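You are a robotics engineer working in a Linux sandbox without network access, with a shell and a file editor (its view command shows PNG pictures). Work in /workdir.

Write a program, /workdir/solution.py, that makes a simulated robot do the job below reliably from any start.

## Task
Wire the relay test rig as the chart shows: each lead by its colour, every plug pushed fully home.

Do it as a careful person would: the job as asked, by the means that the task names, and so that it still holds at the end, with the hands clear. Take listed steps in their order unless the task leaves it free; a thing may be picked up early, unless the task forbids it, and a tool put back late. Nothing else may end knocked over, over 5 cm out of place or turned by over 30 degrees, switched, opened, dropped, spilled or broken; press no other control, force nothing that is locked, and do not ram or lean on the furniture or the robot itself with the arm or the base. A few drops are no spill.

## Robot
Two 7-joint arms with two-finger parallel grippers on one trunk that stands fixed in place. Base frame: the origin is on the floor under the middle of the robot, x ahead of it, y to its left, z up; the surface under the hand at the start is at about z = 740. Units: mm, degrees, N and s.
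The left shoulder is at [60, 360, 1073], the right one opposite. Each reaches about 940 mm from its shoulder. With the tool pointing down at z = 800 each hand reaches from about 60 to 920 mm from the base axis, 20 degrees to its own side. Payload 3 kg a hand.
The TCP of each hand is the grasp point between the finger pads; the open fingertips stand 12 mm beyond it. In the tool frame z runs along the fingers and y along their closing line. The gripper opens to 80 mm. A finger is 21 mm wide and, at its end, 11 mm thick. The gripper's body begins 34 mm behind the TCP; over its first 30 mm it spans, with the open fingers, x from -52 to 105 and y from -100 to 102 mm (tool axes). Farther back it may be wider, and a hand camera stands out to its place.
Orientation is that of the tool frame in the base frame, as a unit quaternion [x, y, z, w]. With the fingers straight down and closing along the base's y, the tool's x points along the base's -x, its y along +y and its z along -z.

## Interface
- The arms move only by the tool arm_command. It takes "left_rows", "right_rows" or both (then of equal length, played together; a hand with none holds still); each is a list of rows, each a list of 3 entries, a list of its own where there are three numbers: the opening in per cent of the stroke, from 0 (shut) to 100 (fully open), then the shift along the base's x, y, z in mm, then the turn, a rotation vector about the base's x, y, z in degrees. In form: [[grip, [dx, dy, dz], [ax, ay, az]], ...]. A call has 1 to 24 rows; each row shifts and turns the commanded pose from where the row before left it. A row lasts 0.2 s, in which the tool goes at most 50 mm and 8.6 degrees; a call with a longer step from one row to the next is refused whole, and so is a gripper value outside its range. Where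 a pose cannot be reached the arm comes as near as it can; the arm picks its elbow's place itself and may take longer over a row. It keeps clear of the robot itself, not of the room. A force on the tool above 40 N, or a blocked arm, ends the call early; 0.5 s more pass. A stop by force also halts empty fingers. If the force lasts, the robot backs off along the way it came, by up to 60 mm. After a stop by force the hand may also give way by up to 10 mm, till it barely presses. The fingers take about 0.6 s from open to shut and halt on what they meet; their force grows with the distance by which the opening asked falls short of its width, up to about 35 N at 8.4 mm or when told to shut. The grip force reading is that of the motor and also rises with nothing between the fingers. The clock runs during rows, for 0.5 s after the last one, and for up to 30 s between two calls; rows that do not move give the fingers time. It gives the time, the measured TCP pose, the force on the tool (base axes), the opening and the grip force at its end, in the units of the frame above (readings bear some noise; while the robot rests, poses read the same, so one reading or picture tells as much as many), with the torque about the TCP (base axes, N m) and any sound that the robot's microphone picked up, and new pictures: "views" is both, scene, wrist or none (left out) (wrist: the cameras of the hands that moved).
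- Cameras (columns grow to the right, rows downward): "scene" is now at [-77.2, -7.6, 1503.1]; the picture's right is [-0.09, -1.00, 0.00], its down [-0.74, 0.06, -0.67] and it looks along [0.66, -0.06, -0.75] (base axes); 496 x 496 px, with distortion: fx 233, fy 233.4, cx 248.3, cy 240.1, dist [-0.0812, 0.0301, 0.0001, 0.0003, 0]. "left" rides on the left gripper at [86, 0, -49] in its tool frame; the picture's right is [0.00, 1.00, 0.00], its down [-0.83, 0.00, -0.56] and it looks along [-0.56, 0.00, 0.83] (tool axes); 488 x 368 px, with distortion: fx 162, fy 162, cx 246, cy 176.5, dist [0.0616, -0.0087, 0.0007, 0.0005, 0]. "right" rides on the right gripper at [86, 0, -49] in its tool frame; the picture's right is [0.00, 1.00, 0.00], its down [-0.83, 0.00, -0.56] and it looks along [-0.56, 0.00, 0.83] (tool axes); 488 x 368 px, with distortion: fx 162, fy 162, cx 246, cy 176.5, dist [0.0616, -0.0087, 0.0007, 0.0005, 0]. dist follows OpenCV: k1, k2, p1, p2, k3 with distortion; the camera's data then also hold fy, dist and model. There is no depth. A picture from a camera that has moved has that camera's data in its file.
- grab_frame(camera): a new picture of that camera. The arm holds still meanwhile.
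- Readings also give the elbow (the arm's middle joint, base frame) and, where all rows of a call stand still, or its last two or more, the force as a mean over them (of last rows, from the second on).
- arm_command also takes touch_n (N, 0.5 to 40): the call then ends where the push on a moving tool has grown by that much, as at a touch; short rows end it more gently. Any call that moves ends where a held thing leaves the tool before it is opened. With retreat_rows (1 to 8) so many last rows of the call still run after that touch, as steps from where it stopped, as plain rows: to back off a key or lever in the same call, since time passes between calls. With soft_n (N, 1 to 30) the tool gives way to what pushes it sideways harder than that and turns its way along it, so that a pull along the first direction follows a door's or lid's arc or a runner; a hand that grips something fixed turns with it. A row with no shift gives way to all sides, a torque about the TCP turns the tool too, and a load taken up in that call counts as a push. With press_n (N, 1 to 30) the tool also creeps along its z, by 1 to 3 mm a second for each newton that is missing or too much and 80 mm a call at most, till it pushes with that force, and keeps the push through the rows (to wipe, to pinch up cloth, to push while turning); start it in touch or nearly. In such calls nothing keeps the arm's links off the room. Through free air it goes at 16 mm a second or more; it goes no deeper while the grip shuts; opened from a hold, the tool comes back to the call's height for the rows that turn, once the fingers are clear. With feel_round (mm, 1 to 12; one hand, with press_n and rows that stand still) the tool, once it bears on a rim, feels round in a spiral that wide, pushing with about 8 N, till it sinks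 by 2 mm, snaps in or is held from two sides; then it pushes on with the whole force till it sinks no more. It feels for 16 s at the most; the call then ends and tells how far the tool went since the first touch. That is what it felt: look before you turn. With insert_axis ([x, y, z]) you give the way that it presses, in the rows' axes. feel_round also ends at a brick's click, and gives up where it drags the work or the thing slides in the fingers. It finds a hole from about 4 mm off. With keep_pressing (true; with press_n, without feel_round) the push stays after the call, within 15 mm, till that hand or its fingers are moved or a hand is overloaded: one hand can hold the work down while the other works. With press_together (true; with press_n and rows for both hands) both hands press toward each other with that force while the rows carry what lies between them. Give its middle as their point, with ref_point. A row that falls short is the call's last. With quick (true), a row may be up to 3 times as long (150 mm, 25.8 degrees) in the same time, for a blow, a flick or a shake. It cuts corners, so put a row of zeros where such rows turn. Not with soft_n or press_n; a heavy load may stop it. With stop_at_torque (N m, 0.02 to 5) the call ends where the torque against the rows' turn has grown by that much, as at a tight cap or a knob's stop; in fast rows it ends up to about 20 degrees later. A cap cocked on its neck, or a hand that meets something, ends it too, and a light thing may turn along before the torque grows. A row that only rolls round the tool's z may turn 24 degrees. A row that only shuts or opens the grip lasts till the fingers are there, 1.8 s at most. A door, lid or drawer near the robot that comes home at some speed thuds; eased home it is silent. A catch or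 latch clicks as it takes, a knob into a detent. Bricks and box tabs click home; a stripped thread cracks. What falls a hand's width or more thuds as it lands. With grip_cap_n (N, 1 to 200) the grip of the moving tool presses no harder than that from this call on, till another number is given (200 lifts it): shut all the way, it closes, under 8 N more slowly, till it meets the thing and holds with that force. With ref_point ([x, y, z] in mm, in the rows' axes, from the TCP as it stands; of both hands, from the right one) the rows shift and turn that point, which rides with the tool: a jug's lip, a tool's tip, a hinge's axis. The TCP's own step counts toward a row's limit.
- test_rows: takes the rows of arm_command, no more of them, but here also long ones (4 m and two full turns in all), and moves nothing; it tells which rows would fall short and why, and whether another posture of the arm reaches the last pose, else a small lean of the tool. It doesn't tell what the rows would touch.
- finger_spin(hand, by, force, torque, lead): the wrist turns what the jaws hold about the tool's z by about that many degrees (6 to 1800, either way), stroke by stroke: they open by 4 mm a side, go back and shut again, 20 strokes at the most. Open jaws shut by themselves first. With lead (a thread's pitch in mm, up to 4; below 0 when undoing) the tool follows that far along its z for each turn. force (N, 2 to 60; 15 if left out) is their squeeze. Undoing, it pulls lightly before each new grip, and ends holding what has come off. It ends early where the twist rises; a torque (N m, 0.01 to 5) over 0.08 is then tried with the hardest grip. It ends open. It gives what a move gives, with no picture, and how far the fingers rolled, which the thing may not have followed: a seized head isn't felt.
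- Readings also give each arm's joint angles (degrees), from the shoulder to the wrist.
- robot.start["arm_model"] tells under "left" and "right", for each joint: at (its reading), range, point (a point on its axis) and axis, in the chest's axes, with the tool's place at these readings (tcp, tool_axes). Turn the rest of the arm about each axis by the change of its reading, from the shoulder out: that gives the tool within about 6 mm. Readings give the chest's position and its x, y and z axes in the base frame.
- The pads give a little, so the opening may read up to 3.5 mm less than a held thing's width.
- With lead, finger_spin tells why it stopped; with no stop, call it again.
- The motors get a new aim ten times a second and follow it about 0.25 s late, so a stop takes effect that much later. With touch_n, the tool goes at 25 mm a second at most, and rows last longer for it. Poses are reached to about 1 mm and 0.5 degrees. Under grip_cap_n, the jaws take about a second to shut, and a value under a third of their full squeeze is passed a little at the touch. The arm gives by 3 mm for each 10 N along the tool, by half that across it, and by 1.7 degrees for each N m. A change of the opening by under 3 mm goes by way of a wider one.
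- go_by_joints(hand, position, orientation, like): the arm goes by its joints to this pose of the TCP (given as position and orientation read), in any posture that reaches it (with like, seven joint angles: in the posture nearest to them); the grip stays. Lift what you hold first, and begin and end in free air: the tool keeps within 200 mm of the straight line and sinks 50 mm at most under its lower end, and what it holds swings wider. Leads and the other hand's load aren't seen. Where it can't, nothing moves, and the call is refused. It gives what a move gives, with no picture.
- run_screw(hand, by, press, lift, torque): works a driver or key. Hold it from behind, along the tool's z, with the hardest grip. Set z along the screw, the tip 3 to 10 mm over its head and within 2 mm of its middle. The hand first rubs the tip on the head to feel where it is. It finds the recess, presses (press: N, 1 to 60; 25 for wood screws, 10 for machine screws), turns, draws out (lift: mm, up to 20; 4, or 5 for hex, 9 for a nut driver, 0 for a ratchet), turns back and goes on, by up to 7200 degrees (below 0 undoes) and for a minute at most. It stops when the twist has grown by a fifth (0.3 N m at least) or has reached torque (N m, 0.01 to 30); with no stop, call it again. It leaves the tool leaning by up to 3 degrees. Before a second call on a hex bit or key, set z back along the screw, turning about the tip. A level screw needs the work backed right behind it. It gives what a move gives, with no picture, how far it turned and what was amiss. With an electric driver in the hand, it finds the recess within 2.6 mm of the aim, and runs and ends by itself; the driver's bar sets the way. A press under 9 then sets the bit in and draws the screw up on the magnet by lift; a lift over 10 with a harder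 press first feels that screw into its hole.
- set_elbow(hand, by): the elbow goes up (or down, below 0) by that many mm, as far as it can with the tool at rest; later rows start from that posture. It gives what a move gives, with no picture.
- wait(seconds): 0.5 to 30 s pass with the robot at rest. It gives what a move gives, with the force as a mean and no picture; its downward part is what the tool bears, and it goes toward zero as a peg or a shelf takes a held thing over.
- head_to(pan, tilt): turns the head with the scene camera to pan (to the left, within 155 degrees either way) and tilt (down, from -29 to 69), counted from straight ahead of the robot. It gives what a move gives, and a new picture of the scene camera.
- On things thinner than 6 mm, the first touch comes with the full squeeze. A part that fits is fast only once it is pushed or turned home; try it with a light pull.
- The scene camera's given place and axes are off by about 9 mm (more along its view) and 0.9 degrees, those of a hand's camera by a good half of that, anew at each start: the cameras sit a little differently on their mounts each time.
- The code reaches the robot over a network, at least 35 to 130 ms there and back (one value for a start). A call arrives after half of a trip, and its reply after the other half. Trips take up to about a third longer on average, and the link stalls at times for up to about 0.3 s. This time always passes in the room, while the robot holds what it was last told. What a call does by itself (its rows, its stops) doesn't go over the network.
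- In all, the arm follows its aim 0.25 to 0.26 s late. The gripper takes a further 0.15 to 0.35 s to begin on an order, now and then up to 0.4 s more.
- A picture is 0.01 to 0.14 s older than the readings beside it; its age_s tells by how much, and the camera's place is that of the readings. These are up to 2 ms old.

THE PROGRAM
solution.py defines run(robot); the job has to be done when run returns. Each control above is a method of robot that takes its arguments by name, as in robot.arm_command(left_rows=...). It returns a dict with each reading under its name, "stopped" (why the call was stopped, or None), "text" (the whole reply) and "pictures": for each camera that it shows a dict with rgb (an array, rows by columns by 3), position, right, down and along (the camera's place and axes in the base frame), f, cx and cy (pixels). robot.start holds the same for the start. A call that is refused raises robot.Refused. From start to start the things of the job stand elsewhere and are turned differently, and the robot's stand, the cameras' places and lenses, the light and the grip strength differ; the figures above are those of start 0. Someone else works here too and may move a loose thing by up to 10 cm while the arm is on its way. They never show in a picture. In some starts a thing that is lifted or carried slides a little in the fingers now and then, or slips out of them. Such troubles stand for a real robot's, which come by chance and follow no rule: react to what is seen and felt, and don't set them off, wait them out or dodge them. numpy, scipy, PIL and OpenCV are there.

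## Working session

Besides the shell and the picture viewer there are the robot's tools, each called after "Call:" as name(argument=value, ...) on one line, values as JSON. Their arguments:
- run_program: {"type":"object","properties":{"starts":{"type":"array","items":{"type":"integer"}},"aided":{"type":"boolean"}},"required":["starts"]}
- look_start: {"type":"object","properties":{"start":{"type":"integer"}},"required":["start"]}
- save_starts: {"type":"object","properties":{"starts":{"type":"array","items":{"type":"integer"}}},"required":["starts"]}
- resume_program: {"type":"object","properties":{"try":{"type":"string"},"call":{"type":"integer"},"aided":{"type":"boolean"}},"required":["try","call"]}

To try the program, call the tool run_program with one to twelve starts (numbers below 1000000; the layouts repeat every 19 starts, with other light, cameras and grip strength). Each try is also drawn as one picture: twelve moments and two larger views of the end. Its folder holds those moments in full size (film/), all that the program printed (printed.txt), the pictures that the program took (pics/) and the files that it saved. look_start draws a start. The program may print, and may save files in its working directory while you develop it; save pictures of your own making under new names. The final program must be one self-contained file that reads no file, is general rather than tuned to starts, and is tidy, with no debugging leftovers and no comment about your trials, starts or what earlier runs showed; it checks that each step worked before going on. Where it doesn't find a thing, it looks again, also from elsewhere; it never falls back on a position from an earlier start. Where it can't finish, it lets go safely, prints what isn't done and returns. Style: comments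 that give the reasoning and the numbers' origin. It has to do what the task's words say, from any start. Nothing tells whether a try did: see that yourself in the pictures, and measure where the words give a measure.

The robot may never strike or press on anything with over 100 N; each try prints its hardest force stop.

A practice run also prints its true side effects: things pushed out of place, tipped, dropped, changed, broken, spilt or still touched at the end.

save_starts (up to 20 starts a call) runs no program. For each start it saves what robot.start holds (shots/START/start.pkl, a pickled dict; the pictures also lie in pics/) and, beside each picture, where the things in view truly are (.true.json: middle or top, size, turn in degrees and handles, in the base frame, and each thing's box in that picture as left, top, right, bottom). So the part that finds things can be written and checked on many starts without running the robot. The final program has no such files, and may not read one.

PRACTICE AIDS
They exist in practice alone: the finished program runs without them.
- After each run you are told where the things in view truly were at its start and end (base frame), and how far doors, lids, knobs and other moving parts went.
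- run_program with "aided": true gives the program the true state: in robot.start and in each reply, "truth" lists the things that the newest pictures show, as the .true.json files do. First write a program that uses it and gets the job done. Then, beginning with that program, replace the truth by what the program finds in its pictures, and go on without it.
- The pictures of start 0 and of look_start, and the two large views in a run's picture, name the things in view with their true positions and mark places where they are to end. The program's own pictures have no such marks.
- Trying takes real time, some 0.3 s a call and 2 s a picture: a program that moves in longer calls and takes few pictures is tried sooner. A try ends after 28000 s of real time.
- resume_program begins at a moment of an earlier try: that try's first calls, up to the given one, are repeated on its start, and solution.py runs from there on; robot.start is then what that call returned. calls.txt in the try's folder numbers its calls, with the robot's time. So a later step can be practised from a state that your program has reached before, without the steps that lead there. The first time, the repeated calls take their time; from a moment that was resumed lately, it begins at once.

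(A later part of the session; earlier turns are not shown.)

```bash
cd /workdir && sed -n 420,640p src/g_job.py
```

```text
        narrow, wide = hold.widths
        if narrow < arm.read('grip_width') < wide:
            self.bench.forget(grip.plug.colour)
            self.stowed.pop(grip.plug.colour, None)
            if arm.move(lifted(arm.aim, GRIP_Z + 30), mm=12) and narrow < arm.read('grip_width') < wide:
                return DROP + short
            self.set_down(arm, hold.z, hold.opening)
        else:
            arm.set_grip(hold.opening)
        return None

    def set_down(self, arm, z, opening):
        """Lowers the hand to z or till it or its load touches, and opens it."""
        if arm.read('grip_width') > 2:
            if arm.aim.point[2] > z + 26:
                arm.carry(lifted(arm.aim, z + 25), mm=25)
            if arm.aim.point[2] < z + 30 and arm.ready(lifted(arm.aim, z)):
                arm.move(lifted(arm.aim, z + 0.5), mm=5, touch_n=3.5)
        arm.set_grip(opening)

    def plug_in(self, grip, drop):
        """From before the socket: finds the hole and pushes the plug home. True once it is in."""
        arm, socket, colour, lean = grip.arm, grip.socket, grip.plug.colour, grip.pose.lean
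        lookout = arm.aim
        # The picture doesn't tell how the plug tips in the fingers, so a miss is tried again higher and lower.
        for rise in (drop, drop + 4.5, drop - 4.5):
            view = arm.look()
            shoulder = held_shoulder(view, colour, drop)
            say('  held', shoulder, arm.read('grip_width'), TRUTH(arm, colour))
            if not shoulder or not SHOULDER - 8 < shoulder < SHOULDER + 5 or not self.resight(view, socket):
                return False
            stance, way = stance_at(socket, obstacles(self.boxes), lean, shoulder), along(socket.box.heading)
            say('  stance', stance)
            if stance.room < 0 and shoulder < SHOULDER - 2:      # it has slid, and the palm needs that length
                return False

            def pose(depth):
                return socket_pose(socket, shoulder + PIN - depth, rise, lean, stance.roll)

            def depth():
                return (arm.read('position') - pose(0).point) @ way

            arm.heard, found = '', False
            clear = before_socket(socket, lean, stance.roll, rise)
            if arm.carry(clear, mm=18) and arm.ready(pose(-15), pose(PIN)) and arm.move(pose(-15), pose(-5), mm=15, rest=1):
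                arm.settle(pose(-5))
                say('  before', arm.read('position') - pose(-5).point, arm.read('force'), TRUTH(arm, colour), socket.box.sockets()[socket.number])
                arm.move(arm.aim._replace(point=arm.aim.point + 10 * way), mm=1.5, touch_n=3.0)
                say('  touch %.1f' % depth(), arm.read('position') - pose(depth()).point)
                arm.press(way, 10.0, 5, feel_round=5.0)
                say('  felt %.1f' % depth(), arm.read('position') - pose(depth()).point, arm.heard)
                found = depth() > 4
                if found and self.push_home(arm, socket, depth):
                    return True
                arm.move(arm.aim._replace(point=arm.aim.point - (depth() + 12) * way), mm=6)
            arm.carry(clear, lookout, mm=20, rest=1)
            if found:
                break
        return False

    def push_home(self, arm, socket, depth):
        """The spring pin takes about 8 N and the lightest instrument slides at 15, so a
        plug that binds is rocked in instead of pushed harder. It snaps as it gets home."""
        way = along(socket.box.heading)
        arm.press(way, 10.0, 8)
        for degrees in (2.0, 3.5, 5.0, 5.0, 5.0, 5.0, 5.0):
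            say('  pushed %.1f' % depth(), arm.read('force'), arm.read('torque') * 10, arm.heard)
            if 'snap' in arm.heard:
                break
            arm.wiggle(way, 10.0, socket.box.sockets()[socket.number] + 4 * way, degrees)
        return 'snap' in arm.heard or depth() > PIN - 2

    def leave(self, arm, socket):
        """Lets go of a plug in its socket and draws the fingers off it, up and back."""
        arm.set_grip(20.0)
        way = along(socket.box.heading)
        off = arm.aim._replace(point=arm.aim.point - 14 * way + 16 * rolled_up(arm.aim.heading, arm.aim.roll))
        arm.move(off, mm=14)
        arm.carry(off._replace(point=at_height(off.point - 20 * way, HIGH - 25)), mm=20)

    def inspect(self, arm, socket):
        """Looks down on a socket and those beside it: {socket: mm short of home}.
        A plug that isn't there counts as loose again."""
        pose = socket_pose(socket, 65.0, HIGH - SOCKET_Z)
        poses = [pose._replace(heading=pose.heading + outward * arm.sign) for outward in (0, 20, 40)]
        view = self.look_from(arm, *(poses[n] for n in np.argsort(-np.minimum(arm.chain.best(poses), 0.3), kind='stable')))
        short, box = {}, socket.box
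        for k, colour in list(box.filled.items()) if view else ():
            if abs(k - socket.number) <= 1:
                out = standing_out(view, Socket(box, k), colour)
                say('  seat', colour, box.name, k, out)
                if out is None:
                    del box.filled[k]
                else:
                    short[Socket(box, k)] = out
        return short

    def reseat(self, arm, socket, short):
        """Takes hold of a plug that stands out of its socket and pushes it again."""
        stance = stance_at(socket, obstacles(self.boxes))
        over, pose = (socket_pose(socket, SHOULDER + short + back, DROP + up, stance.lean, stance.roll)
                      for back, up in ((14, 25), (0, 0)))
        arm.opening, arm.heard = 20.0, ''
        if arm.carry(lifted(over, HIGH), over, mm=20) and arm.ready(pose) and arm.move(pose, mm=5, touch_n=5.0):
            arm.set_grip(0.0)
            self.push_home(arm, socket, lambda: PIN - short + (arm.read('position') - pose.point) @ along(pose.heading))
        self.leave(arm, socket)

    def check(self, arm, socket):
        """True if the plug is home, if need be after pushing it twice more."""
        for attempt in range(3):
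            short = self.inspect(arm, socket).get(socket)
            if short is None or short < 2.5:
                return short is not None
            if attempt < 2:
                self.reseat(arm, socket, short)
        return False

    def handle(self, grip):
        """One errand with one plug. False if it came to nothing."""
        say('%.0f' % grip.arm.reply['time'], 'GRIP', grip.errand, grip.plug.colour, grip.plug.middle, round(grip.plug.heading), grip.arm.side, grip.hold.turn, round(grip.hold.lean), grip.socket.box.name, grip.socket.number)
        grip = self.approach(grip)
        way = grip and self.way(grip, grip.arm.joints())
        if not way:
            return False
        arm, socket, colour, lane = grip.arm, grip.socket, grip.plug.colour, self.free_lane(grip.plug.colour)
        drop = self.take(grip)
        if not drop:
            return False
        self.fetched[colour] = self.fetched[colour] + 1 if grip.errand == 'fetch' else 0
        plugging, hung = grip.errand == 'plug', max(pose.point[2] for pose in way) > HIGH
        carried = arm.carry(*(way if plugging else way[:-1]), mm=32, span=6 if hung else 1, rest=1)
        say('  carried', carried, arm.read('joint angles'), arm.read('grip_width'))
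        if carried and not plugging:
            if grip.errand == 'stow':
                self.stowed[colour] = lane
            self.set_down(arm, way[-1].point[2], grip.hold.opening)
            return True
        if carried and self.plug_in(grip, drop):
            socket.box.filled[socket.number] = colour
            self.leave(arm, socket)
            home = self.check(arm, socket)
            say('  IN', home, TRUTH(arm, colour))
            return home
        # Whatever went wrong, a plug that is still held is laid on a free spot.
        if arm.read('grip_width') > 2:
            here = grip.plug._replace(middle=arm.aim.point, heading=arm.aim.heading + grip.hold.turn)
            way = self.way(grip._replace(plug=here, pose=arm.aim, errand='fetch'), arm.joints())
            arm.carry(*(way or [])[:-1], mm=32)
        self.set_down(arm, grip.hold.z, grip.hold.opening)
        return False

    def unseated(self):
        """Goes over all the plugs once more, since later leads may have pulled at them."""
        sockets = [Socket(box, k) for box in self.boxes for k in sorted(box.filled)]
        bad = []
        for socket in sorted(sockets, key=lambda s: s.box.sockets()[s.number][1]):
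            arm = self.arms[0 if socket.box.sockets()[socket.number][1] > 0 else 1]
            if socket.number in socket.box.filled and not self.check(arm, socket):
                bad.append(socket)
        return [socket for socket in bad if socket.number in socket.box.filled]

    def wire(self):
        """Works till all sockets are full or no way is left; returns the plugs that aren't home."""
        searches = 0
        for _ in range(45):
            if not self.empty():
                unseated = self.unseated()
                if not self.empty():
                    return unseated
            grip = self.choose()
            lost = [c for c in COLOURS if self.bench.loose(c) and not self.bench.plugs[c]]
            if searches < 6 and (not grip or (lost and grip.errand == 'plug')):
                say('SEARCH', lost)
                dx, z = ((0, 40), (40, 10), (-40, 80))[searches % 3]
                for arm in self.arms:
                    self.overview(arm, [(dx + x, y) for x, y in ((220, 480), (0, 480), (-185, 420), (-185, 180), (-185, -60))], HIGH + z)
                searches += 1
            elif grip:
                worked = self.handle(grip)
                if not worked:
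                    say('  SETBACK')
                    self.setbacks.append(grip)
                self.look_after(grip, worked)
            else:
                break
        return self.unseated()

    def look_after(self, grip, worked):
        """Looks where the lead has gone, and at those that it may have moved."""
        arm, colour = grip.arm, grip.plug.colour
        if not self.bench.loose(colour):
            return
        if arm.carry(lifted(arm.aim, max(arm.aim.point[2], HIGH)), mm=30, rest=1):
            self.bench.update([arm.look()])
        spots = [(-185, 300)]
        if colour in self.stowed or not worked:
            spots.insert(0, (0, 480))
        if self.in_front() or not worked:
            spots += [(-185, 50), (-185, -200)]
        self.overview(arm, spots)

    def run(self):
        """Does the job; returns what is left undone."""
        front = self.find_jig()
        if front is None or not any(self.find_instruments(front, back) for back in (0, 30, -20)):
            return ['the instruments were not found']
        if not self.read_wiring():
            return ['the chart could not be read']
        unseated = self.wire()
        return [f'{colour} plug not home in {socket.box.name} {socket.box.terminals[socket.number][0]}'
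                for colour in COLOURS for socket in self.wiring[colour] if socket in self.empty() + unseated]


def run(robot):
    job = Job(robot)
    undone = job.run()
    for arm in job.arms:
        arm.park()
    print('Not done: ' + '; '.join(undone) if undone else 'The rig is wired as the chart shows.')
```

```bash
cd /workdir && cat src/a_base.py src/b_rig.py src/f_hand.py
```

```text
from collections import namedtuple
from itertools import islice

import cv2
import numpy as np
from scipy.ndimage import map_coordinates
from scipy.optimize import least_squares
from scipy.sparse import coo_matrix
from scipy.sparse.csgraph import dijkstra
from scipy.spatial import cKDTree
from scipy.spatial.transform import Rotation

# ---------------------------------------------------------------------------
# Sizes of the equipment (mm), measured on it with the hand cameras.
# ---------------------------------------------------------------------------
TABLE = 740.0
SOCKET_Z = TABLE + 52.0      # all sockets sit in one row at this height
DISC = 10.5                  # radius of the coloured disc round a socket's hole
# Per instrument: width, depth, height, socket pitch, and its terminals from
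# left to right with their disc colours. The chart lists them in this order.
INSTRUMENTS = {
    'supply': (150, 190, 125, 45.0, (('EARTH', 'green'), ('MINUS', 'black'), ('PLUS', 'red'))),
    'jig': (250, 160, 100, 40.0, (('EARTH', 'green'), ('A1', 'grey'), ('A2', 'grey'),
                                  ('NC', 'grey'), ('COM', 'grey'), ('NO', 'grey'))),
    'meter': (160, 190, 125, 45.0, (('GUARD', 'grey'), ('LO', 'grey'), ('HI', 'grey'))),
}
# A plug, from the shoulder where the pin leaves its six-sided body.
PIN, BODY, BOOT, PLUG_RADIUS = 18.0, 34.0, 8.0, 6.0
CABLE = 410.0
COLOURS = ('green', 'black', 'red', 'yellow', 'blue')
UP = np.array([0.0, 0.0, 1.0])


def along(heading):
    """Level unit vector(s) of a heading in degrees, counted from x toward y."""
    h = np.radians(heading)
    return np.stack([np.cos(h), np.sin(h), np.zeros_like(h, dtype=float)], -1)


def wrap(angle):
    return (angle + 180.0) % 360.0 - 180.0


def at_height(point, z):
    return np.array([point[0], point[1], z], float)


def rolled_up(heading, roll):
    """The vertical after a roll about the heading; above 0 it lifts the left side."""
    return UP * np.cos(np.radians(roll)) - along(heading + 90) * np.sin(np.radians(roll))


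def tool_axes(heading, lean, roll):
    """Fingers tipped by lean from straight down toward the heading, with the
    camera on that side, so that it looks down on what they hold."""
    a, up, t = along(heading), rolled_up(heading, roll), np.radians(lean)
    x, z = a * np.cos(t) + up * np.sin(t), a * np.sin(t) - up * np.cos(t)
    return np.stack([x, np.cross(z, x), z], 1)


# ---------------------------------------------------------------------------
# Pictures
# ---------------------------------------------------------------------------
class View:
    """A picture with its camera. mount is the camera's error on its bracket
    (shift in mm and turn in degrees, camera axes); it is shared between the
    views of one camera, so all of them profit when it is refined."""

    def __init__(self, reply, camera, mount):
        pic = reply['pictures'][camera]
        self.camera, self.mount = camera, mount
        self.rgb = np.asarray(pic['rgb'], np.float32)
        self.given = np.array(pic['position'], float), np.array([pic['right'], pic['down'], pic['along']], float)
        self.focal = np.array([pic['f'], pic.get('fy', pic['f'])], float)
        self.centre = np.array([pic['cx'], pic['cy']], float)
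        self.dist = np.array(pic.get('dist', [0.0] * 5), float)
        self.free = np.ones(self.rgb.shape[:2], np.uint8)
        if camera != 'scene':
            self.tcp = np.array(reply[camera + '_position'], float)
            self.axes = Rotation.from_quat(reply[camera + '_orientation']).as_matrix()
            self.opening = reply[camera + '_grip_width']
            self.mask_fingers()

    def pose(self, mount=None):
        m = self.mount if mount is None else mount
        place, axes = self.given
        return place + m[:3] @ axes, Rotation.from_rotvec(m[3:], degrees=True).as_matrix().T @ axes

    def project(self, points, mount=None):
        """Pixels of points; far outside the picture for those out of view."""
        place, axes = self.pose(mount)
        c = (np.asarray(points, float) - place) @ axes.T
        depth = np.maximum(c[..., 2], 1e-3)
        x, y = c[..., 0] / depth, c[..., 1] / depth
        r2 = np.minimum(x * x + y * y, 5.0)     # the lens model folds back farther out
        k1, k2, p1, p2, k3 = self.dist
        gain = 1 + r2 * (k1 + r2 * (k2 + r2 * k3))
        x, y = np.clip(x, -3, 3), np.clip(y, -3, 3)
        u = x * gain + 2 * p1 * x * y + p2 * (r2 + 2 * x * x)
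        v = y * gain + p1 * (r2 + 2 * y * y) + 2 * p2 * x * y
        uv = np.stack([u, v], -1) * self.focal + self.centre
        uv[c[..., 2] < 1.0] = -1000.0
        return uv

    def sample(self, points):
        """Colours at points, and whether each is in view and not behind a finger."""
        uv = self.project(points).astype(np.float32)
        shape = uv.shape[:-1]
        uv = uv.reshape(-1, 2)
        count = len(uv)
        uv = np.pad(uv, ((0, -count % 512), (0, 0))).reshape(-1, 512, 2)
        rgb = cv2.remap(self.rgb, uv, None, cv2.INTER_CUBIC, borderMode=cv2.BORDER_REPLICATE)
        seen = cv2.remap(self.free, uv, None, cv2.INTER_NEAREST)
        return (np.maximum(rgb.reshape(-1, 3)[:count], 1.0).reshape(*shape, 3),
                seen.ravel()[:count].reshape(shape) > 0)

    def mask_fingers(self):
        """Blank the fingers: outlines (half width, from and to beyond the
        opening, z) of tip and shank in the tool frame, with a rim to spare."""
        sections = ((11, -1, 12, 13), (12, -1, 15, -9), (13, 9, 27, -24), (15, 12, 38, -38))
        self.free[:] = 1
        for side in (-1, 1):
            for pair in zip(sections, sections[1:]):
                corners = [[sx * w, side * (self.opening / 2 + y), z]
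                           for w, y0, y1, z in pair for y in (y0, y1) for sx in (-1, 1)]
                uv = self.project(self.tcp + np.array(corners) @ self.axes.T)
                cv2.fillConvexPoly(self.free, cv2.convexHull(uv.round().astype(np.int32)), 0)
        self.free[-36:] = 0      # the gripper's body shows along the lower edge
        self.free = cv2.erode(self.free, np.ones((5, 5), np.uint8), borderValue=0)


def colour_shares(ratio):
    """Per lead colour, how much of each pixel it covers (0 to 1). ratio is the
    picture divided by its pale background, which takes out cast and shade."""
    top = ratio.max(-1)
    chroma = top - ratio.min(-1)
    r, g, b = np.moveaxis(ratio, -1, 0)
    hue = np.degrees(np.arctan2(np.sqrt(3) * (g - b), 2 * r - g - b))
    coloured = np.clip((chroma - 0.05) / 0.08, 0, 1)
    # Per colour: its hue, how far that strays, and the saturation of a pixel half covered by it.
    shares = {colour: coloured * (np.abs(wrap(hue - middle)) < width) * np.clip(0.5 + (chroma / top - half) / 0.26, 0, 1)
              for colour, middle, width, half in (('red', -3, 25, 0.35), ('yellow', 47, 25, 0.40),
                                                  ('green', 130, 42, 0.24), ('blue', 222, 35, 0.32))}
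    shares['black'] = np.clip((0.70 - top) / 0.22, 0, 1) * np.clip(1 - 1.5 * coloured * (chroma / top - 0.15) / 0.25, 0, 1)
    return shares

# ---------------------------------------------------------------------------
# The instruments and their sockets
# ---------------------------------------------------------------------------
class Instrument:
    """pose is x, y of the front panel's middle and the heading into the panel."""

    def __init__(self, name, pose):
        self.name, self.pose = name, np.array(pose, float)
        self.width, self.depth, self.height, self.pitch, self.terminals = INSTRUMENTS[name]
        self.filled = {}     # terminal number: colour of the plug in it

    @property
    def heading(self):
        return self.pose[2]

    def sockets(self, pose=None):
        x, y, heading = self.pose if pose is None else pose
        count = len(self.terminals)
        left = ((count - 1) / 2 - np.arange(count)) * self.pitch
        return np.array([x, y, SOCKET_Z]) + left[:, None] * along(heading + 90)

    def local(self, points):
        """Points as (into the panel, to the left, above the table)."""
        axes = np.stack([along(self.heading), along(self.heading + 90), UP], 1)
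        return (points - at_height(self.pose, TABLE)) @ axes

    def distance(self, points):
        c = self.local(points)
        out = np.stack([np.abs(c[..., 0] - self.depth / 2) - self.depth / 2,
                        np.abs(c[..., 1]) - self.width / 2, c[..., 2] - self.height], -1)
        return np.linalg.norm(np.maximum(out, 0), axis=-1) + np.minimum(out.max(-1), 0)

    def hides(self, eye, points, spare=0.0):
        """Whether the case, grown by spare, lies between the eye and the points."""
        a = self.local(eye)
        d = self.local(points) - a
        d[np.abs(d) < 1e-6] = 1e-6
        t0 = (np.array([-spare, -self.width / 2 - spare, -50]) - a) / d
        t1 = (np.array([self.depth + spare, self.width / 2 + spare, self.height + spare]) - a) / d
        enter, leave = np.minimum(t0, t1).max(-1), np.maximum(t0, t1).min(-1)
        return (enter < leave) & (enter < 1) & (leave > 0)


def rough_jig(view):
    """Middle of the jig's front panel to about 25 mm, from the head camera:
    the green circuit board on the pale blue lid. None if there is none."""
    step, lid = 4.0, TABLE + INSTRUMENTS['jig'][2]
    x, y = np.meshgrid(np.arange(350, 1150, step), np.arange(-600, 600, step), indexing='ij')
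    rgb, seen = view.sample(np.stack([x, y, np.full_like(x, lid)], -1))
    middle = seen & (x < 870) & (np.abs(y) < 400)
    if not middle.any():
        return None
    r, g, b = np.moveaxis(rgb / np.median(rgb[middle], 0), -1, 0)
    green = np.clip((g - np.maximum(r, b)) / 0.12, 0, 1) * seen
    blue = np.clip((b - r) / 0.15, 0, 1) * (b > g) * seen
    score = cv2.blur(green, (25, 19)) * cv2.blur(blue, (61, 39))     # board 100 x 76, lid 244 x 156
    best = np.unravel_index(score.argmax(), score.shape)
    if score[best] < 0.04:
        return None
    return np.array([x[best] - INSTRUMENTS['jig'][1] / 2, y[best]])


def disc_evidence(view, centres, heading):
    """How much each point looks like the middle of a socket's disc (-0.5 to 1,
    0 where unseen), per disc colour. Every disc is darker than the panel round
    it in red or in green, all the way round; lettering isn't."""
    turn = np.arange(8) * np.pi / 4
    ring = np.cos(turn)[:, None] * along(heading + 90) + np.sin(turn)[:, None] * UP
    rgb, seen = view.sample(centres[..., None, :] + np.concatenate([0.6 * DISC * ring, 1.35 * DISC * ring]))
    level = np.log(rgb[..., :2].min(-1))
    rise = np.sort(level[..., 8:] - level[..., :8], -1)
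    score = np.clip((rise[..., 0] + rise[..., 1]) / 0.3, -0.5, 1)
    r, g, b = np.moveaxis(np.log(rgb[..., :8, :].mean(-2) / rgb[..., 8:, :].mean(-2)), -1, 0)
    fits = {'green': g - r > 0.25, 'red': r - g > 0.35}
    plain = ~fits['green'] & ~fits['red']
    fits.update(black=plain & (g < -0.55), grey=plain & (g > -0.75))
    return {colour: np.where(fit, score, np.minimum(score, 0)) * seen.all(-1) for colour, fit in fits.items()}


def find_row(views, name, near, reach, headings, slack=0):
    """Best pose of an instrument's row of sockets within reach (x, y) of near,
    with each disc's evidence. slack (grid steps) lets the views disagree."""
    step, row = 2.0, Instrument(name, (0, 0, 0))
    rim = np.max([np.abs(row.sockets((0, 0, h))[0, :2]) for h in headings], 0) + 2 * step
    xs, ys = (np.arange(-r, r + step, step) + c for c, r in zip(near, reach + rim))
    grid = np.stack(np.meshgrid(xs, ys, [SOCKET_Z], indexing='ij'), -1)[:, :, 0]
    maps = {}
    for view in views:
        for colour, score in disc_evidence(view, grid, float(np.mean(headings))).items():
            score = cv2.dilate(score.astype(np.float32), np.ones((2 * slack + 1,) * 2, np.uint8))
            maps[colour] = maps.get(colour, 0) + score
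    i, j = (rim / step).astype(int)
    best = None
    for heading in headings:
        offsets = (row.sockets((0, 0, heading))[:, :2] / step).round().astype(int)
        parts = np.array([maps[colour][i + di:len(xs) - i + di, j + dj:len(ys) - j + dj]
                          for (di, dj), (_, colour) in zip(offsets, row.terminals)])
        total = cv2.blur(np.minimum(parts, 1 + 0.3 * parts).sum(0), (3, 3))
        a, b = np.unravel_index(total.argmax(), total.shape)
        if best is None or total[a, b] > best[0]:
            best = total[a, b], np.array([xs[i + a], ys[j + b], heading]), parts[:, a, b]
    return best[1:]


def sight_sockets(view, box, reach=14.0):
    """[(view, box, terminal number, pixel)] for the discs that show whole."""
    eye = view.pose()[0]
    pose, evidence = find_row([view], box.name, box.pose[:2], reach, box.heading + np.array([-3.0, 0.0, 3.0]))
    across, up = np.meshgrid(*[np.arange(-16, 16.1, 0.5)] * 2)
    left, found = along(pose[2] + 90), []
    for k, centre in enumerate(box.sockets(pose)):
        sight = centre - eye
        if k in box.filled or evidence[k] < 0.5 or sight @ along(pose[2]) < 0.3 * np.linalg.norm(sight):
            continue
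        for _ in range(3):
            rgb, seen = view.sample(centre + across[..., None] * left + up[..., None] * UP)
            level, radius = rgb[..., :2].min(-1), np.hypot(across, up)
            panel = np.median(level[(radius > DISC + 2) & (radius < DISC + 4.5)])
            disc = np.median(level[(radius > 5) & (radius < DISC - 2)])
            share = np.clip(((panel - level) / max(panel - disc, 1.0) - 0.25) * 2, 0, 1)
            share[radius < 5] = 1.0     # the metal collar and the hole
            share[radius > DISC + 3] = 0.0
            shift = np.array([(share * across).sum(), (share * up).sum()]) / share.sum()
            centre = centre + shift[0] * left + shift[1] * UP
        area = share.sum() * 0.25 / (np.pi * DISC ** 2)
        if seen[radius < DISC + 3].all() and 0.75 < area < 1.3 and np.hypot(*shift) < 0.5:
            found.append((view, box, k, view.project(centre[None])[0]))
    return found


def adjust(sightings, boxes, mounts):
    """Fit the instruments' poses and the hand cameras' mounts to the sighted
    discs, in place. A mount is known to about 4 mm (8 along the view) and 0.6
    degrees, a disc's middle to 0.3 pixels. Returns each sighting's miss in pixels."""
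    start = np.concatenate([box.pose for box in boxes] + list(mounts.values()))
    count = 3 * len(boxes)
    spread = np.concatenate([np.tile([30.0, 30.0, 10.0], len(boxes)), np.tile([4.0, 4.0, 8.0, 0.6, 0.6, 0.6], len(mounts))])
    prior = np.concatenate([start[:count], np.zeros(6 * len(mounts))])
    groups = {}
    for n, (view, box, k, pixel) in enumerate(sightings):
        groups.setdefault((view, box), []).append(n)
    number = np.array([s[2] for s in sightings])
    pixels = np.array([s[3] for s in sightings])

    def misses(values):
        pose = dict(zip(boxes, values[:count].reshape(-1, 3)))
        mount = dict(zip(mounts, values[count:].reshape(-1, 6)))
        out = np.zeros((len(sightings), 2))
        for (view, box), ns in groups.items():
            out[ns] = view.project(box.sockets(pose[box])[number[ns]], mount.get(view.camera)) - pixels[ns]
        return out

    fit = start
    for loss in ('soft_l1', 'cauchy'):
        fit = least_squares(lambda v: np.concatenate([misses(v).ravel() / 0.3, (v - prior) / spread]),
                            fit, loss=loss, f_scale=2.5, x_scale=spread).x
    for box, pose in zip(boxes, fit[:count].reshape(-1, 3)):
        box.pose = pose
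    for mount, values in zip(mounts.values(), fit[count:].reshape(-1, 6)):
        mount[:] = values
    return np.linalg.norm(misses(fit), axis=1)

# ---------------------------------------------------------------------------
# Room for the hand
# ---------------------------------------------------------------------------
def hand_parts(opening):
    """The hand as boxes in the tool frame: x from, to, half width, z from, to."""
    return np.array([(-11, 11, opening / 2 + 12, -12, 12),      # fingertips
                     (-12, 12, opening / 2 + 22, -19, -12),     # shanks
                     (-13, 13, opening / 2 + 29, -26, -19), (-13, 13, opening / 2 + 35, -34, -26),
                     (-32, 32, 104, -130, -34),                 # palm
                     (-52, 0, 18, -90, -45),                    # plug on the palm's back
                     (0, 86, 18, -80, -34), (0, 97, 18, -80, -46), (0, 106, 18, -80, -59),   # camera
                     (-70, 70, 70, -320, -130)], float)         # wrist


def obstacles(boxes, more=()):
    """Points on the instruments' fronts and sides and on the plugs in them, and in
    more sockets. A plug counts as reaching down to the table, as the hand comes from above."""
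    points = []
    for box in boxes:
        half = box.width / 2
        outline = np.concatenate([patch([0], np.linspace(-half, half, int(half / 3))),
                                  patch(np.arange(6, box.depth, 12), (-half, half))])
        walls = [(placed(outline, box.pose, box.heading), box.height)]
        for k, socket in enumerate(box.sockets()):
            if k in box.filled or (box, k) in more:
                outline = patch(-np.linspace(6, BODY + BOOT + 6, 7), (-7, 7))
                walls.append((placed(outline, socket, box.heading), SOCKET_Z - TABLE + 7))
        for xy, height in walls:
            points += [np.c_[xy, np.full(len(xy), TABLE + z)] for z in np.arange(height, 5, -5.0)]
    return np.concatenate(points)


def headroom(pose, opening):
    """Height of the hand's lowest corner over the table."""
    x0, x1, half, z0, z1 = hand_parts(opening).T
    x, y, z = tool_axes(*pose[1:])[2]
    return pose.point[2] - TABLE + (np.minimum(x0 * x, x1 * x) - half * abs(y) + np.minimum(z0 * z, z1 * z)).min()


def clearance(points, pose, opening):
    """Least distance (mm, below 0 inside) from the hand at a pose to the points."""
    local = (points - pose.point) @ tool_axes(*pose[1:])
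    local = local[(np.abs(local[:, :2]) < 140).all(1) & (local[:, 2] < 45) & (local[:, 2] > -350)]
    if not len(local):
        return 30.0
    x, y, z = local.T[:, :, None]
    x0, x1, half, z0, z1 = hand_parts(opening).T
    out = np.stack([np.maximum(x0 - x, x - x1), np.abs(y) - half, np.maximum(z0 - z, z - z1)])
    return min((np.sqrt((np.maximum(out, 0) ** 2).sum(0)) + np.minimum(out.max(0), 0)).min(), 30.0)
```

```bash
cd /workdir && cat src/d_leads.py src/c_chart.py; cat dev/build.sh dev/sum.sh dev/q dev/t13.py dev/ctx.py
```

```text
# ---------------------------------------------------------------------------
# The leads on the table
# ---------------------------------------------------------------------------
class Plug(namedtuple('Plug', 'colour middle heading fit')):
    """middle is that of the body, heading the way the pin points."""

    def at(self, ahead):
        return self.middle + np.asarray(ahead)[..., None] * along(self.heading)


def patch(ahead, aside):
    return np.stack(np.meshgrid(ahead, aside, indexing='ij'), -1).reshape(-1, 2).astype(float)


def placed(shape, point, heading):
    """Points (ahead, to the left) put down at a point and heading; both may be arrays."""
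    heading = np.asarray(heading, float)
    return (np.asarray(point)[..., None, :2] + shape[:, :1] * along(heading)[..., None, :2]
            + shape[:, 1:] * along(heading + 90)[..., None, :2])


def table_shares(view, boxes, points):
    """A picture laid on a grid of points (1 mm) just over the table: per lead
    colour how much of each it covers, and which of them the picture shows."""
    eye, low = view.pose()[0], points[0, 0]
    rgb, seen = view.sample(points)
    seen &= np.linalg.norm(points - eye, axis=-1) < 1.9 * (eye[2] - low[2])     # within 58 degrees of straight down
    for box in boxes:
        seen[seen] = ~box.hides(eye, points[seen], 3.0)
        behind = box.local(points)
        seen &= (behind[..., 0] < 0) | (np.abs(behind[..., 1]) > box.width / 2)     # the chart's dark foot is there
    seen = seen.astype(np.uint8)
    for box in boxes:
        for socket in box.sockets()[list(box.filled)]:     # plugs in sockets hide the table, too
            outline = placed(patch((0, -BODY - BOOT - 4), (-11, 11)), socket, box.heading) - eye[:2]
            outline = eye[:2] + outline * (eye[2] - low[2]) / (eye[2] - SOCKET_Z) - low[:2]
            cv2.fillConvexPoly(seen, cv2.convexHull(outline[:, ::-1].round().astype(np.int32)), 0)
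    seen = seen > 0
    bright = rgb[seen & (rgb.sum(-1) >= np.median(rgb[seen].sum(-1)))] if seen.any() else np.ones((1, 3))
    ratio = rgb / np.median(bright, 0)
    # The bare table's brightness: what is left when dark things under 31 mm wide are closed over.
    level = np.where(seen, cv2.blur(ratio.min(-1), (3, 3)), 0).astype(np.float32)
    bare = cv2.morphologyEx(level, cv2.MORPH_CLOSE, cv2.getStructuringElement(cv2.MORPH_ELLIPSE, (31, 31)))
    shares = colour_shares(ratio / np.maximum(bare, 0.3)[..., None])
    shares = {colour: (share * seen).astype(np.float32) for colour, share in shares.items()}
    # Gloss makes a black plug look hollow from straight above.
    black = cv2.morphologyEx(shares.pop('black') * (bare > 0.4), cv2.MORPH_CLOSE, cv2.getStructuringElement(cv2.MORPH_ELLIPSE, (9, 9)))
    shares['black'] = np.clip(black - sum(shares.values()), 0, 1)
    return shares, seen


def window(low, high, origin):
    return tuple(slice(int(a), int(b)) for a, b in zip(low - origin, high - origin))


class Scan:
    """The table between two corners, 1 mm a pixel; each spot is from the nearest picture that shows it."""

    def __init__(self, views, boxes, low, high):
        self.low, self.z = low, TABLE + PLUG_RADIUS
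        x, y = np.meshgrid(*(np.arange(a, b) for a, b in zip(low, high)), indexing='ij')
        points = np.stack([x, y, np.full_like(x, self.z)], -1)
        self.shares = {colour: np.zeros(x.shape, np.float32) for colour in COLOURS}
        self.sight = np.full(points.shape, 1e4)      # from the camera to each spot
        for view in views:
            eye = view.pose()[0]
            part = window(*(np.clip(np.floor(eye[:2] + side * 1.62 * (eye[2] - self.z)), low, high) for side in (-1, 1)), low)
            if min(x[part].shape) < 40:
                continue
            shares, seen = table_shares(view, boxes, points[part])
            sight = points[part] - eye
            nearer = seen & (np.linalg.norm(sight, axis=-1) < np.linalg.norm(self.sight[part], axis=-1))
            self.sight[part][nearer] = sight[nearer]
            for colour in COLOURS:
                self.shares[colour][part][nearer] = shares[colour][nearer]
        self.seen = self.sight[..., 2] < 0
        self.any = np.clip(sum(self.shares.values()), 0, 1)

    def read(self, layer, points):
        index = np.moveaxis(points[..., :2] - self.low, -1, 0)
        return map_coordinates(layer.astype(np.float32, copy=False), index, order=1)

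    def plugs(self, colour):
        """The plugs of a colour, best first: a bar as wide as a plug's body, with
        its colour at neither side nor in front, and the lead going on behind."""
        own = self.shares[colour]
        covered = np.maximum(own, 0.6 * self.any)     # another lead may lie across it
        thick = cv2.blur(own, (9, 9))
        seeds = np.argwhere(thick[::2, ::2] > 0.7) * 2 + self.low
        seeds = seeds[np.argsort(-self.read(cv2.blur(own, (21, 21)), seeds))[:2500]]
        body, tail = patch(np.arange(-15, 16, 5), (-4, 0, 4)), patch((-22, -26, -30), (-1.5, 1.5))
        flanks = patch(np.arange(-15, 16, 7.5), (-10, 10))
        front, waist = patch((22, 26), (-5, -3.5, 3.5, 5)), patch((-24, -28), (-6, 6))
        lead = patch((23, 29, 35, 40), (-1, 1))
        headings = np.arange(-180, 180, 10.0)

        def mean(layer, shape):
            return self.read(layer, placed(shape, seeds[:, None], headings)).mean(-1)

        if not len(seeds):
            return []
        fill = 0.5 * (mean(own, body) + mean(covered, body))
        shape = fill - 0.6 * mean(own, flanks) - 0.35 * mean(own, front) - 0.2 * mean(own, waist)
        score = shape + 0.25 * (mean(covered, tail) - mean(own, lead))
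        score[(fill < 0.7) | (shape < 0.55)] = 0
        found = []
        while score.max() > 0.75:
            n, k = np.unravel_index(score.argmax(), score.shape)
            plug = self._refine(Plug(colour, at_height(seeds[n], self.z), headings[k], score[n, k]))
            score[(np.linalg.norm(seeds - seeds[n], axis=1) < 22) | (np.linalg.norm(seeds - plug.at(-25.0)[:2], axis=1) < 22)] = 0
            if self.shows(plug):
                found.append(plug)
        return found

    def shows(self, plug):
        return self.read(self.seen, placed(patch((-22, 0, 24), (-6, 6)), plug.middle, plug.heading)).min() > 0.9

    def _refine(self, plug):
        """Centres the plug on its body's outline and sets it by the shoulder."""
        own = self.shares[plug.colour]
        ahead, aside = np.arange(-13, 14, 2.0), np.arange(-10, 10.1, 0.5)
        for _ in range(3):
            cut = self.read(own, placed(patch(ahead, aside), plug.middle, plug.heading)).reshape(len(ahead), -1)
            width = cut.sum(1) + 1e-6
            whole = np.exp(-((width - np.percentile(width, 65)) / 3) ** 2) + 0.02
            slope, offset = np.polyfit(ahead, cut @ aside / width, 1, w=whole)
            plug = plug._replace(middle=plug.middle + offset * along(plug.heading + 90),
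                                 heading=plug.heading + np.degrees(np.arctan(slope)))
            ends = np.arange(8, 26, 0.5)
            cut = self.read(own, placed(patch(ends, (-4, 4)), plug.middle, plug.heading)).reshape(len(ends), -1)
            shoulder = ends[0] + 0.5 * np.clip(cut.mean(1) / 0.9, 0, 1).sum()
            # Seen at a slant, the body's height draws its outline out.
            sight = self.sight[tuple(np.clip(plug.middle[:2] - self.low, 0, np.subtract(own.shape, 1)).astype(int))]
            shoulder -= 0.8 * PLUG_RADIUS * abs(sight @ along(plug.heading) / sight[2])
            plug = plug._replace(middle=plug.at(float(np.clip(shoulder - BODY / 2, -2, 2))))
        return plug._replace(heading=wrap(plug.heading))


class Bench:
    """The newest view of every spot round the instruments, and the loose plugs there."""

    def __init__(self, boxes):
        self.boxes = boxes
        self.middle = np.mean([box.pose[:2] for box in boxes], 0)
        # The bench ends 265 mm before the panels, 420 behind them and 610 to each side.
        self.low, size = np.floor(self.middle - (320, 595)), (720, 1190)
        self.high = self.low + size
        self.shares = {colour: np.full(size, 0.03, np.float32) for colour in COLOURS}     # unseen isn't quite free
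        self.plugs = {colour: [] for colour in COLOURS}
        self.sums = {}

    def loose(self, colour):
        """How many plugs of this lead are not in a socket."""
        return 2 - sum(list(box.filled.values()).count(colour) for box in self.boxes)

    def update(self, views, radius=450.0):
        """Takes in pictures; returns the plugs that they show."""
        if not views:
            return []
        eyes = np.array([view.pose()[0][:2] for view in views])
        low, high = (np.clip(np.floor(corner), self.low, self.high) for corner in (eyes.min(0) - radius, eyes.max(0) + radius))
        if (high - low).min() < 40:
            return []
        scan = Scan(views, self.boxes, low, high)
        shown, self.sums = [], {}
        for colour in COLOURS:
            self.shares[colour][window(low, high, self.low)][scan.seen] = scan.shares[colour][scan.seen]
            new = scan.plugs(colour) if self.loose(colour) else []
            old = [p for p in self.plugs[colour]
                   if not scan.shows(p) and all(np.linalg.norm(p.middle - q.middle) > 30 for q in new)]
            # A plug fits by 1 or more; two strands of a lead side by side come to 0.9 at most.
            self.plugs[colour] = sorted(new + old, key=lambda p: p.fit < 0.92)[:self.loose(colour)]
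            shown += [p for p in self.plugs[colour] if any(p is q for q in new)]
        return shown

    def forget(self, colour):
        """For a lead that has been picked up."""
        self.shares[colour][:], self.plugs[colour], self.sums = 0.0, [], {}

    def read(self, layer, points):
        return map_coordinates(layer, np.moveaxis(points[..., :2] - self.low, -1, 0), order=1, cval=0.1)

    def others(self, colour, width=1):
        """How much the leads of other colours cover each spot; with a width of 7, only their plugs."""
        if (colour, width) not in self.sums:
            kernel = cv2.getStructuringElement(cv2.MORPH_ELLIPSE, (width, width))
            self.sums[colour, width] = np.minimum(sum(cv2.morphologyEx(share, cv2.MORPH_OPEN, kernel)
                                                      for c, share in self.shares.items() if c != colour), 1)
        return self.sums[colour, width]

    def trace(self, colour):
        """Points along a loose lead from shoulder to shoulder: the cheapest way on a 2 mm
        grid, where its own colour costs least and the bare table most."""
        own, others = self.shares[colour][::2, ::2], self.others(colour)[::2, ::2]
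        cost = (1 + (1 - own) * (24 - 18 * others)).ravel()
        index = np.arange(cost.size).reshape(own.shape)
        pairs = ((index[1:], index[:-1]), (index[:, 1:], index[:, :-1]),
                 (index[1:, 1:], index[:-1, :-1]), (index[1:, :-1], index[:-1, 1:]))
        a, b = (np.concatenate([pair[k].ravel() for pair in pairs]) for k in (0, 1))
        length = np.concatenate([np.full(pair[0].size, step) for pair, step in zip(pairs, (1, 1, 1.41, 1.41))])
        start, end = (index[tuple(((plug.middle[:2] - self.low) / 2).astype(int))] for plug in self.plugs[colour])
        graph = coo_matrix((length * (cost[a] + cost[b]), (a, b)), shape=(cost.size,) * 2)
        before = dijkstra(graph, directed=False, indices=start, return_predecessors=True)[1]
        way = [end]
        while way[-1] != start:
            way.append(before[way[-1]])
        bodies = [plug.at(np.arange(2, 15, 2.0))[:, :2] for plug in self.plugs[colour]]
        return np.concatenate([self.low + 2 * np.stack(np.unravel_index(way, own.shape), -1)] + bodies)

    def covered(self):
        """Per loose lead, about how many others lie on it: where two cross,
        the upper one shows on the track of the lower, and not the other way round."""
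        tracks = {c: self.trace(c) for c in COLOURS if len(self.plugs[c]) == 2}
        hidden = {(lower, upper): 2 * np.clip(self.read(self.shares[upper], track) - self.read(self.shares[lower], track), 0, 1).sum()
                  for lower, track in tracks.items() for upper in COLOURS}
        say('  hidden', {a[:3] + '<' + b[:3]: round(float(v), 1) for (a, b), v in hidden.items() if v > 0.5})
        # A lead is 4 mm thick. Where a plug doesn't show, something may well lie on it.
        return {lower: sum(np.clip((hidden[lower, upper] - hidden.get((upper, lower), 0)) / 4, 0, 1) for upper in COLOURS)
                if lower in tracks else 0.6 for lower in COLOURS}


def plug_profile(view, colour, origin, heading, ahead):
    """A plug's colour sampled on a level plane through origin, along a line
    and 10 mm to each side: an array of len(ahead) by 41. Gloss is closed over."""
    wide = np.arange(-40, 40.1, 0.5)
    points = placed(patch(ahead, wide), origin, heading)
    rgb, seen = view.sample(np.c_[points, np.full(len(points), origin[2])])
    pale = rgb[seen & (rgb.sum(-1) >= np.percentile(rgb[seen].sum(-1), 70))] if seen.any() else np.ones((1, 3))
    share = colour_shares(rgb / np.median(pale, 0))[colour].reshape(len(ahead), -1)
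    return cv2.morphologyEx(share.astype(np.float32), cv2.MORPH_CLOSE, np.ones((1, 15), np.uint8))[:, np.abs(wide) <= 10]

# ---------------------------------------------------------------------------
# The chart
# ---------------------------------------------------------------------------
def read_chart(view, jig):
    """{colour: its two (instrument, terminal number)}, or None if unreadable.

    The chart draws all twelve terminals in one row: a dot in the lead's colour
    where one goes, a ring where none does. A reading counts only if the twelve
    marks are evenly spread and show each colour exactly twice."""
    step = 1.5
    # Seen on an upright plane about where the chart stands, the row is straight.
    z, y = np.meshgrid(np.arange(1350, 850, -step), jig.pose[1] + np.arange(400, -400, -step), indexing='ij')
    rgb, seen = view.sample(np.stack([np.full_like(y, jig.pose[0] + 260), y, z], -1))
    paper = cv2.blur(cv2.dilate(cv2.blur(rgb, (5, 5)), np.ones((21, 21), np.uint8)), (21, 21))
    ratio = rgb / paper
    ink = cv2.GaussianBlur(np.clip(1 - ratio.min(-1), 0, 1) * seen, (0, 0), 3.0)
    shares = colour_shares(cv2.blur(ratio, (3, 3)))
    peaks = np.argwhere((ink >= cv2.dilate(ink, np.ones((5, 5), np.uint8))) & (ink > 0.15))
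    if len(peaks) < 12:
        return None
    table = np.array([shares[c][tuple(peaks.T)] for c in COLOURS])
    kind = np.where(table.max(0) > 0.6, table.argmax(0), len(COLOURS))
    strength = ink[tuple(peaks.T)]
    terminals = [(name, k) for name, spec in INSTRUMENTS.items() for k in range(len(spec[-1]))]
    # The gap between two instruments is a fifth wider than that inside one.
    slots = np.cumsum([1.2 if k == 0 else 1.0 for _, k in terminals])
    slots = (slots - slots[0]) / (slots[-1] - slots[0])
    span = peaks[None] - peaks[:, None]
    wide = (span[..., 1] * step > 240) & (span[..., 1] * step < 480) & (np.abs(span[..., 0]) < 0.15 * span[..., 1])
    first, last = np.nonzero(wide)
    miss, nearest = cKDTree(peaks).query(peaks[first, None] + slots[:, None] * span[first, last, None])
    counts = (kind[nearest][..., None] == np.arange(len(COLOURS))).sum(1)
    valid = (miss.max(1) < 0.033 * span[first, last, 1]) & (counts == 2).all(1)
    if not valid.any():
        return None
    row = kind[nearest[np.where(valid, strength[nearest].sum(1) - 0.03 * miss.sum(1), -np.inf).argmax()]]
    return {colour: [terminals[n] for n in np.flatnonzero(row == c)] for c, colour in enumerate(COLOURS)}
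#!/bin/bash
cd /workdir
if [ "$1" = final ]; then cat src/*.py | grep -v '^ *say(' > solution.py; else cat src/*.py dev/rec.py $1 > solution.py; fi
python3 -m py_compile solution.py && wc -l solution.py
#!/bin/bash
# short story of a run
grep -E 'GRIP|SETBACK|SEARCH|  IN|spot|refused|!|heard|Traceback|Error' $1/q.txt | grep -v 'heard pop' | sed -E "s/\('true'.*//; s/ +/ /g; s/ 746\. ?//; s/ 756\.7//; s/arm_command stopped in row//; s/\(the readings.*//; s/! set_elbow.*out of reach.*/!E/; s/! arm_command.*out of reach.*/!R/; s/refused go_by_joints.*/!J/; s/\.[0-9]?([] ])/\1/g; s/SETBACK/SB/; s/ left / L /; s/ right / R /; s/\] [0-9]+ GRIP/] GRIP/" | cut -c1-${2:-110} | awk '{ if ($0 ~ /GRIP|SEARCH/) {sub(/GRIP /,""); printf "\n%s", $0} else {sub(/^\[[0-9]+\]/,""); printf "%s", $0} } END {print ""}'
#!/bin/bash
# q RUN from to [exclude-regex] [width]
awk -v a=$2 -v b=$3 '{n=substr($1,2)+0} n>=a && n<=b' /workdir/runs/$1/q.txt | grep -Ev "${4:-hidden|ranked|sighted}" | sed -E 's/array//g; s/ +/ /g; s/(\.[0-9])[0-9]+/\1/g' | cut -c1-${5:-170} | head -60
from k12 import *
import time
class FakeRobot:
    def __init__(s,st): s.start=st
LOG=[]
g['say']=lambda *a: LOG.append(a)
t=time.time(); job=Job(FakeRobot(st)); print('init',time.time()-t)
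def setup(i):
    B=layout(i); job.boxes=B; job.bench=Bench(B); named={b.name:b for b in B}; job.stowed={}; job.setbacks=[]
    for c in COLOURS: job.bench.shares[c][:]=0
    for a in job.arms: a.chain.boxes=B; a.fence=job.bench.middle[0]+40
    job.wiring={c:[Socket(named[n],k) for n,k in e] for c,e in {'green': [('supply', 0), ('jig', 0)], 'black': [('supply', 1), ('jig', 2)], 'red': [('supply', 2), ('jig', 1)], 'yellow': [('jig', 4), ('meter', 2)], 'blue': [('jig', 5), ('meter', 1)]}.items()}
def attempt(p,errand,holds):
    arm=job.arms[job.side(p.colour)<0]; G=[x for h in holds for x in job.grips(p,arm,h,obstacles(job.boxes)) if x.errand==errand]
    if not G: return 'nogrip',None,None
    x=min(G,key=lambda x:x.cost); w=job.way(x); return ('%s'%LOG[-1][3]).replace('.','').replace('  ',' '),w,x
if __name__=='__main__':
  for i in map(int,sys.argv[1:]):
    setup(i); m=job.bench.middle; t=time.time(); far={}; out=[]
    job.due=[]
    for k,c in enumerate(('red','blue','green','yellow','black')):
        s=job.side(c); p=Plug(c,at_height(m+(-210+25*k,s*(150+40*k)),746),s*(75+k*8.),1.2)
        txt,w,x=attempt(p,'stow',[HOLDS[0 if k%2 else 3]]); 
        if w: job.stowed[c]=job.free_lane(c); far[c]=Plug(c,at_height(w[-1].point+12*along(w[-1].heading),746),w[-1].heading,1.2)
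        out.append(txt+('x%d h%d'%(w[-1].point[0]-m[0],w[-1].heading) if w else '!!'))
    print(i,m,'stow',*out); out=[]; job.due=COLOURS
    for c in ('black','yellow','green','blue','red'):
        if c not in far: continue
        txt,w,x=attempt(far[c],'plug',HOLDS[:2]); out.append(c[:3]+txt+('' if w else '!!'))
        if not x: continue
        L=job.landing(x); x.socket.box.filled[x.socket.number]=c
        for h in (55,90):
            txt,w,y=attempt(Plug(c,at_height(L,746),h*job.side(c)*1.,1.2),'plug',HOLDS[:2]); out.append(txt+('' if w else '!!'))
        so=job.empty(c)[0]; so.box.filled[so.number]=c
    print('    ',*out,'%.0fs'%(time.time()-t))
# offline context of a run: boxes and mounts from q.txt, views by my call number
from off import *
from pic import load
import re
g=loadsrc(); g['say']=print; g['TRUTH']=lambda *a:''; globals().update({k:v for k,v in g.items() if k!='run'})
np.set_printoptions(precision=2,suppress=True,linewidth=200,legacy='1.25')
def context(run):
    log=load(run); q=open(glob.glob(f'/workdir/runs/{run}{"" if "start" in run else "*"}/q.txt')[0]).read()
    l=[l for l in q.split('\n') if ' survey ' in l][-1]; A=[np.array(eval(a)) for a in re.findall(r'array\((\[.*?\])\)',l)]
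    boxes=[Instrument(n,p) for n,p in zip(('jig','supply','meter'),A)]; M={'left':A[3],'right':A[4],'scene':np.zeros(6)}
    def view(n):
        r=[r for r in log if r['call'][0]>=n and r.get('pictures')][0]; c=list(r['pictures'])[0]; v=View(r,c,M[c]); v.reply=r; return v
    return log,boxes,view
C={'green':(0,200,0),'black':(255,255,255),'red':(255,0,0),'yellow':(255,220,0),'blue':(60,90,255)}
def paint(sc,plugs=()):
    im=sum(sc.shares[c][...,None]*np.array(C[c]) for c in COLOURS)+(~sc.seen)[...,None]*50.
    im=np.ascontiguousarray(np.clip(im,0,255).astype(np.uint8))
    for p in plugs:
        q=(placed(np.array([[-17,-9],[-17,9],[17,9],[35,0],[17,-9.]]),p.middle,p.heading)-sc.low)[:,::-1]
        cv2.polylines(im,[(q*8).round().astype(np.int32)],True,(255,0,255),1,cv2.LINE_AA,3)
    return im[::-1,::-1]
```

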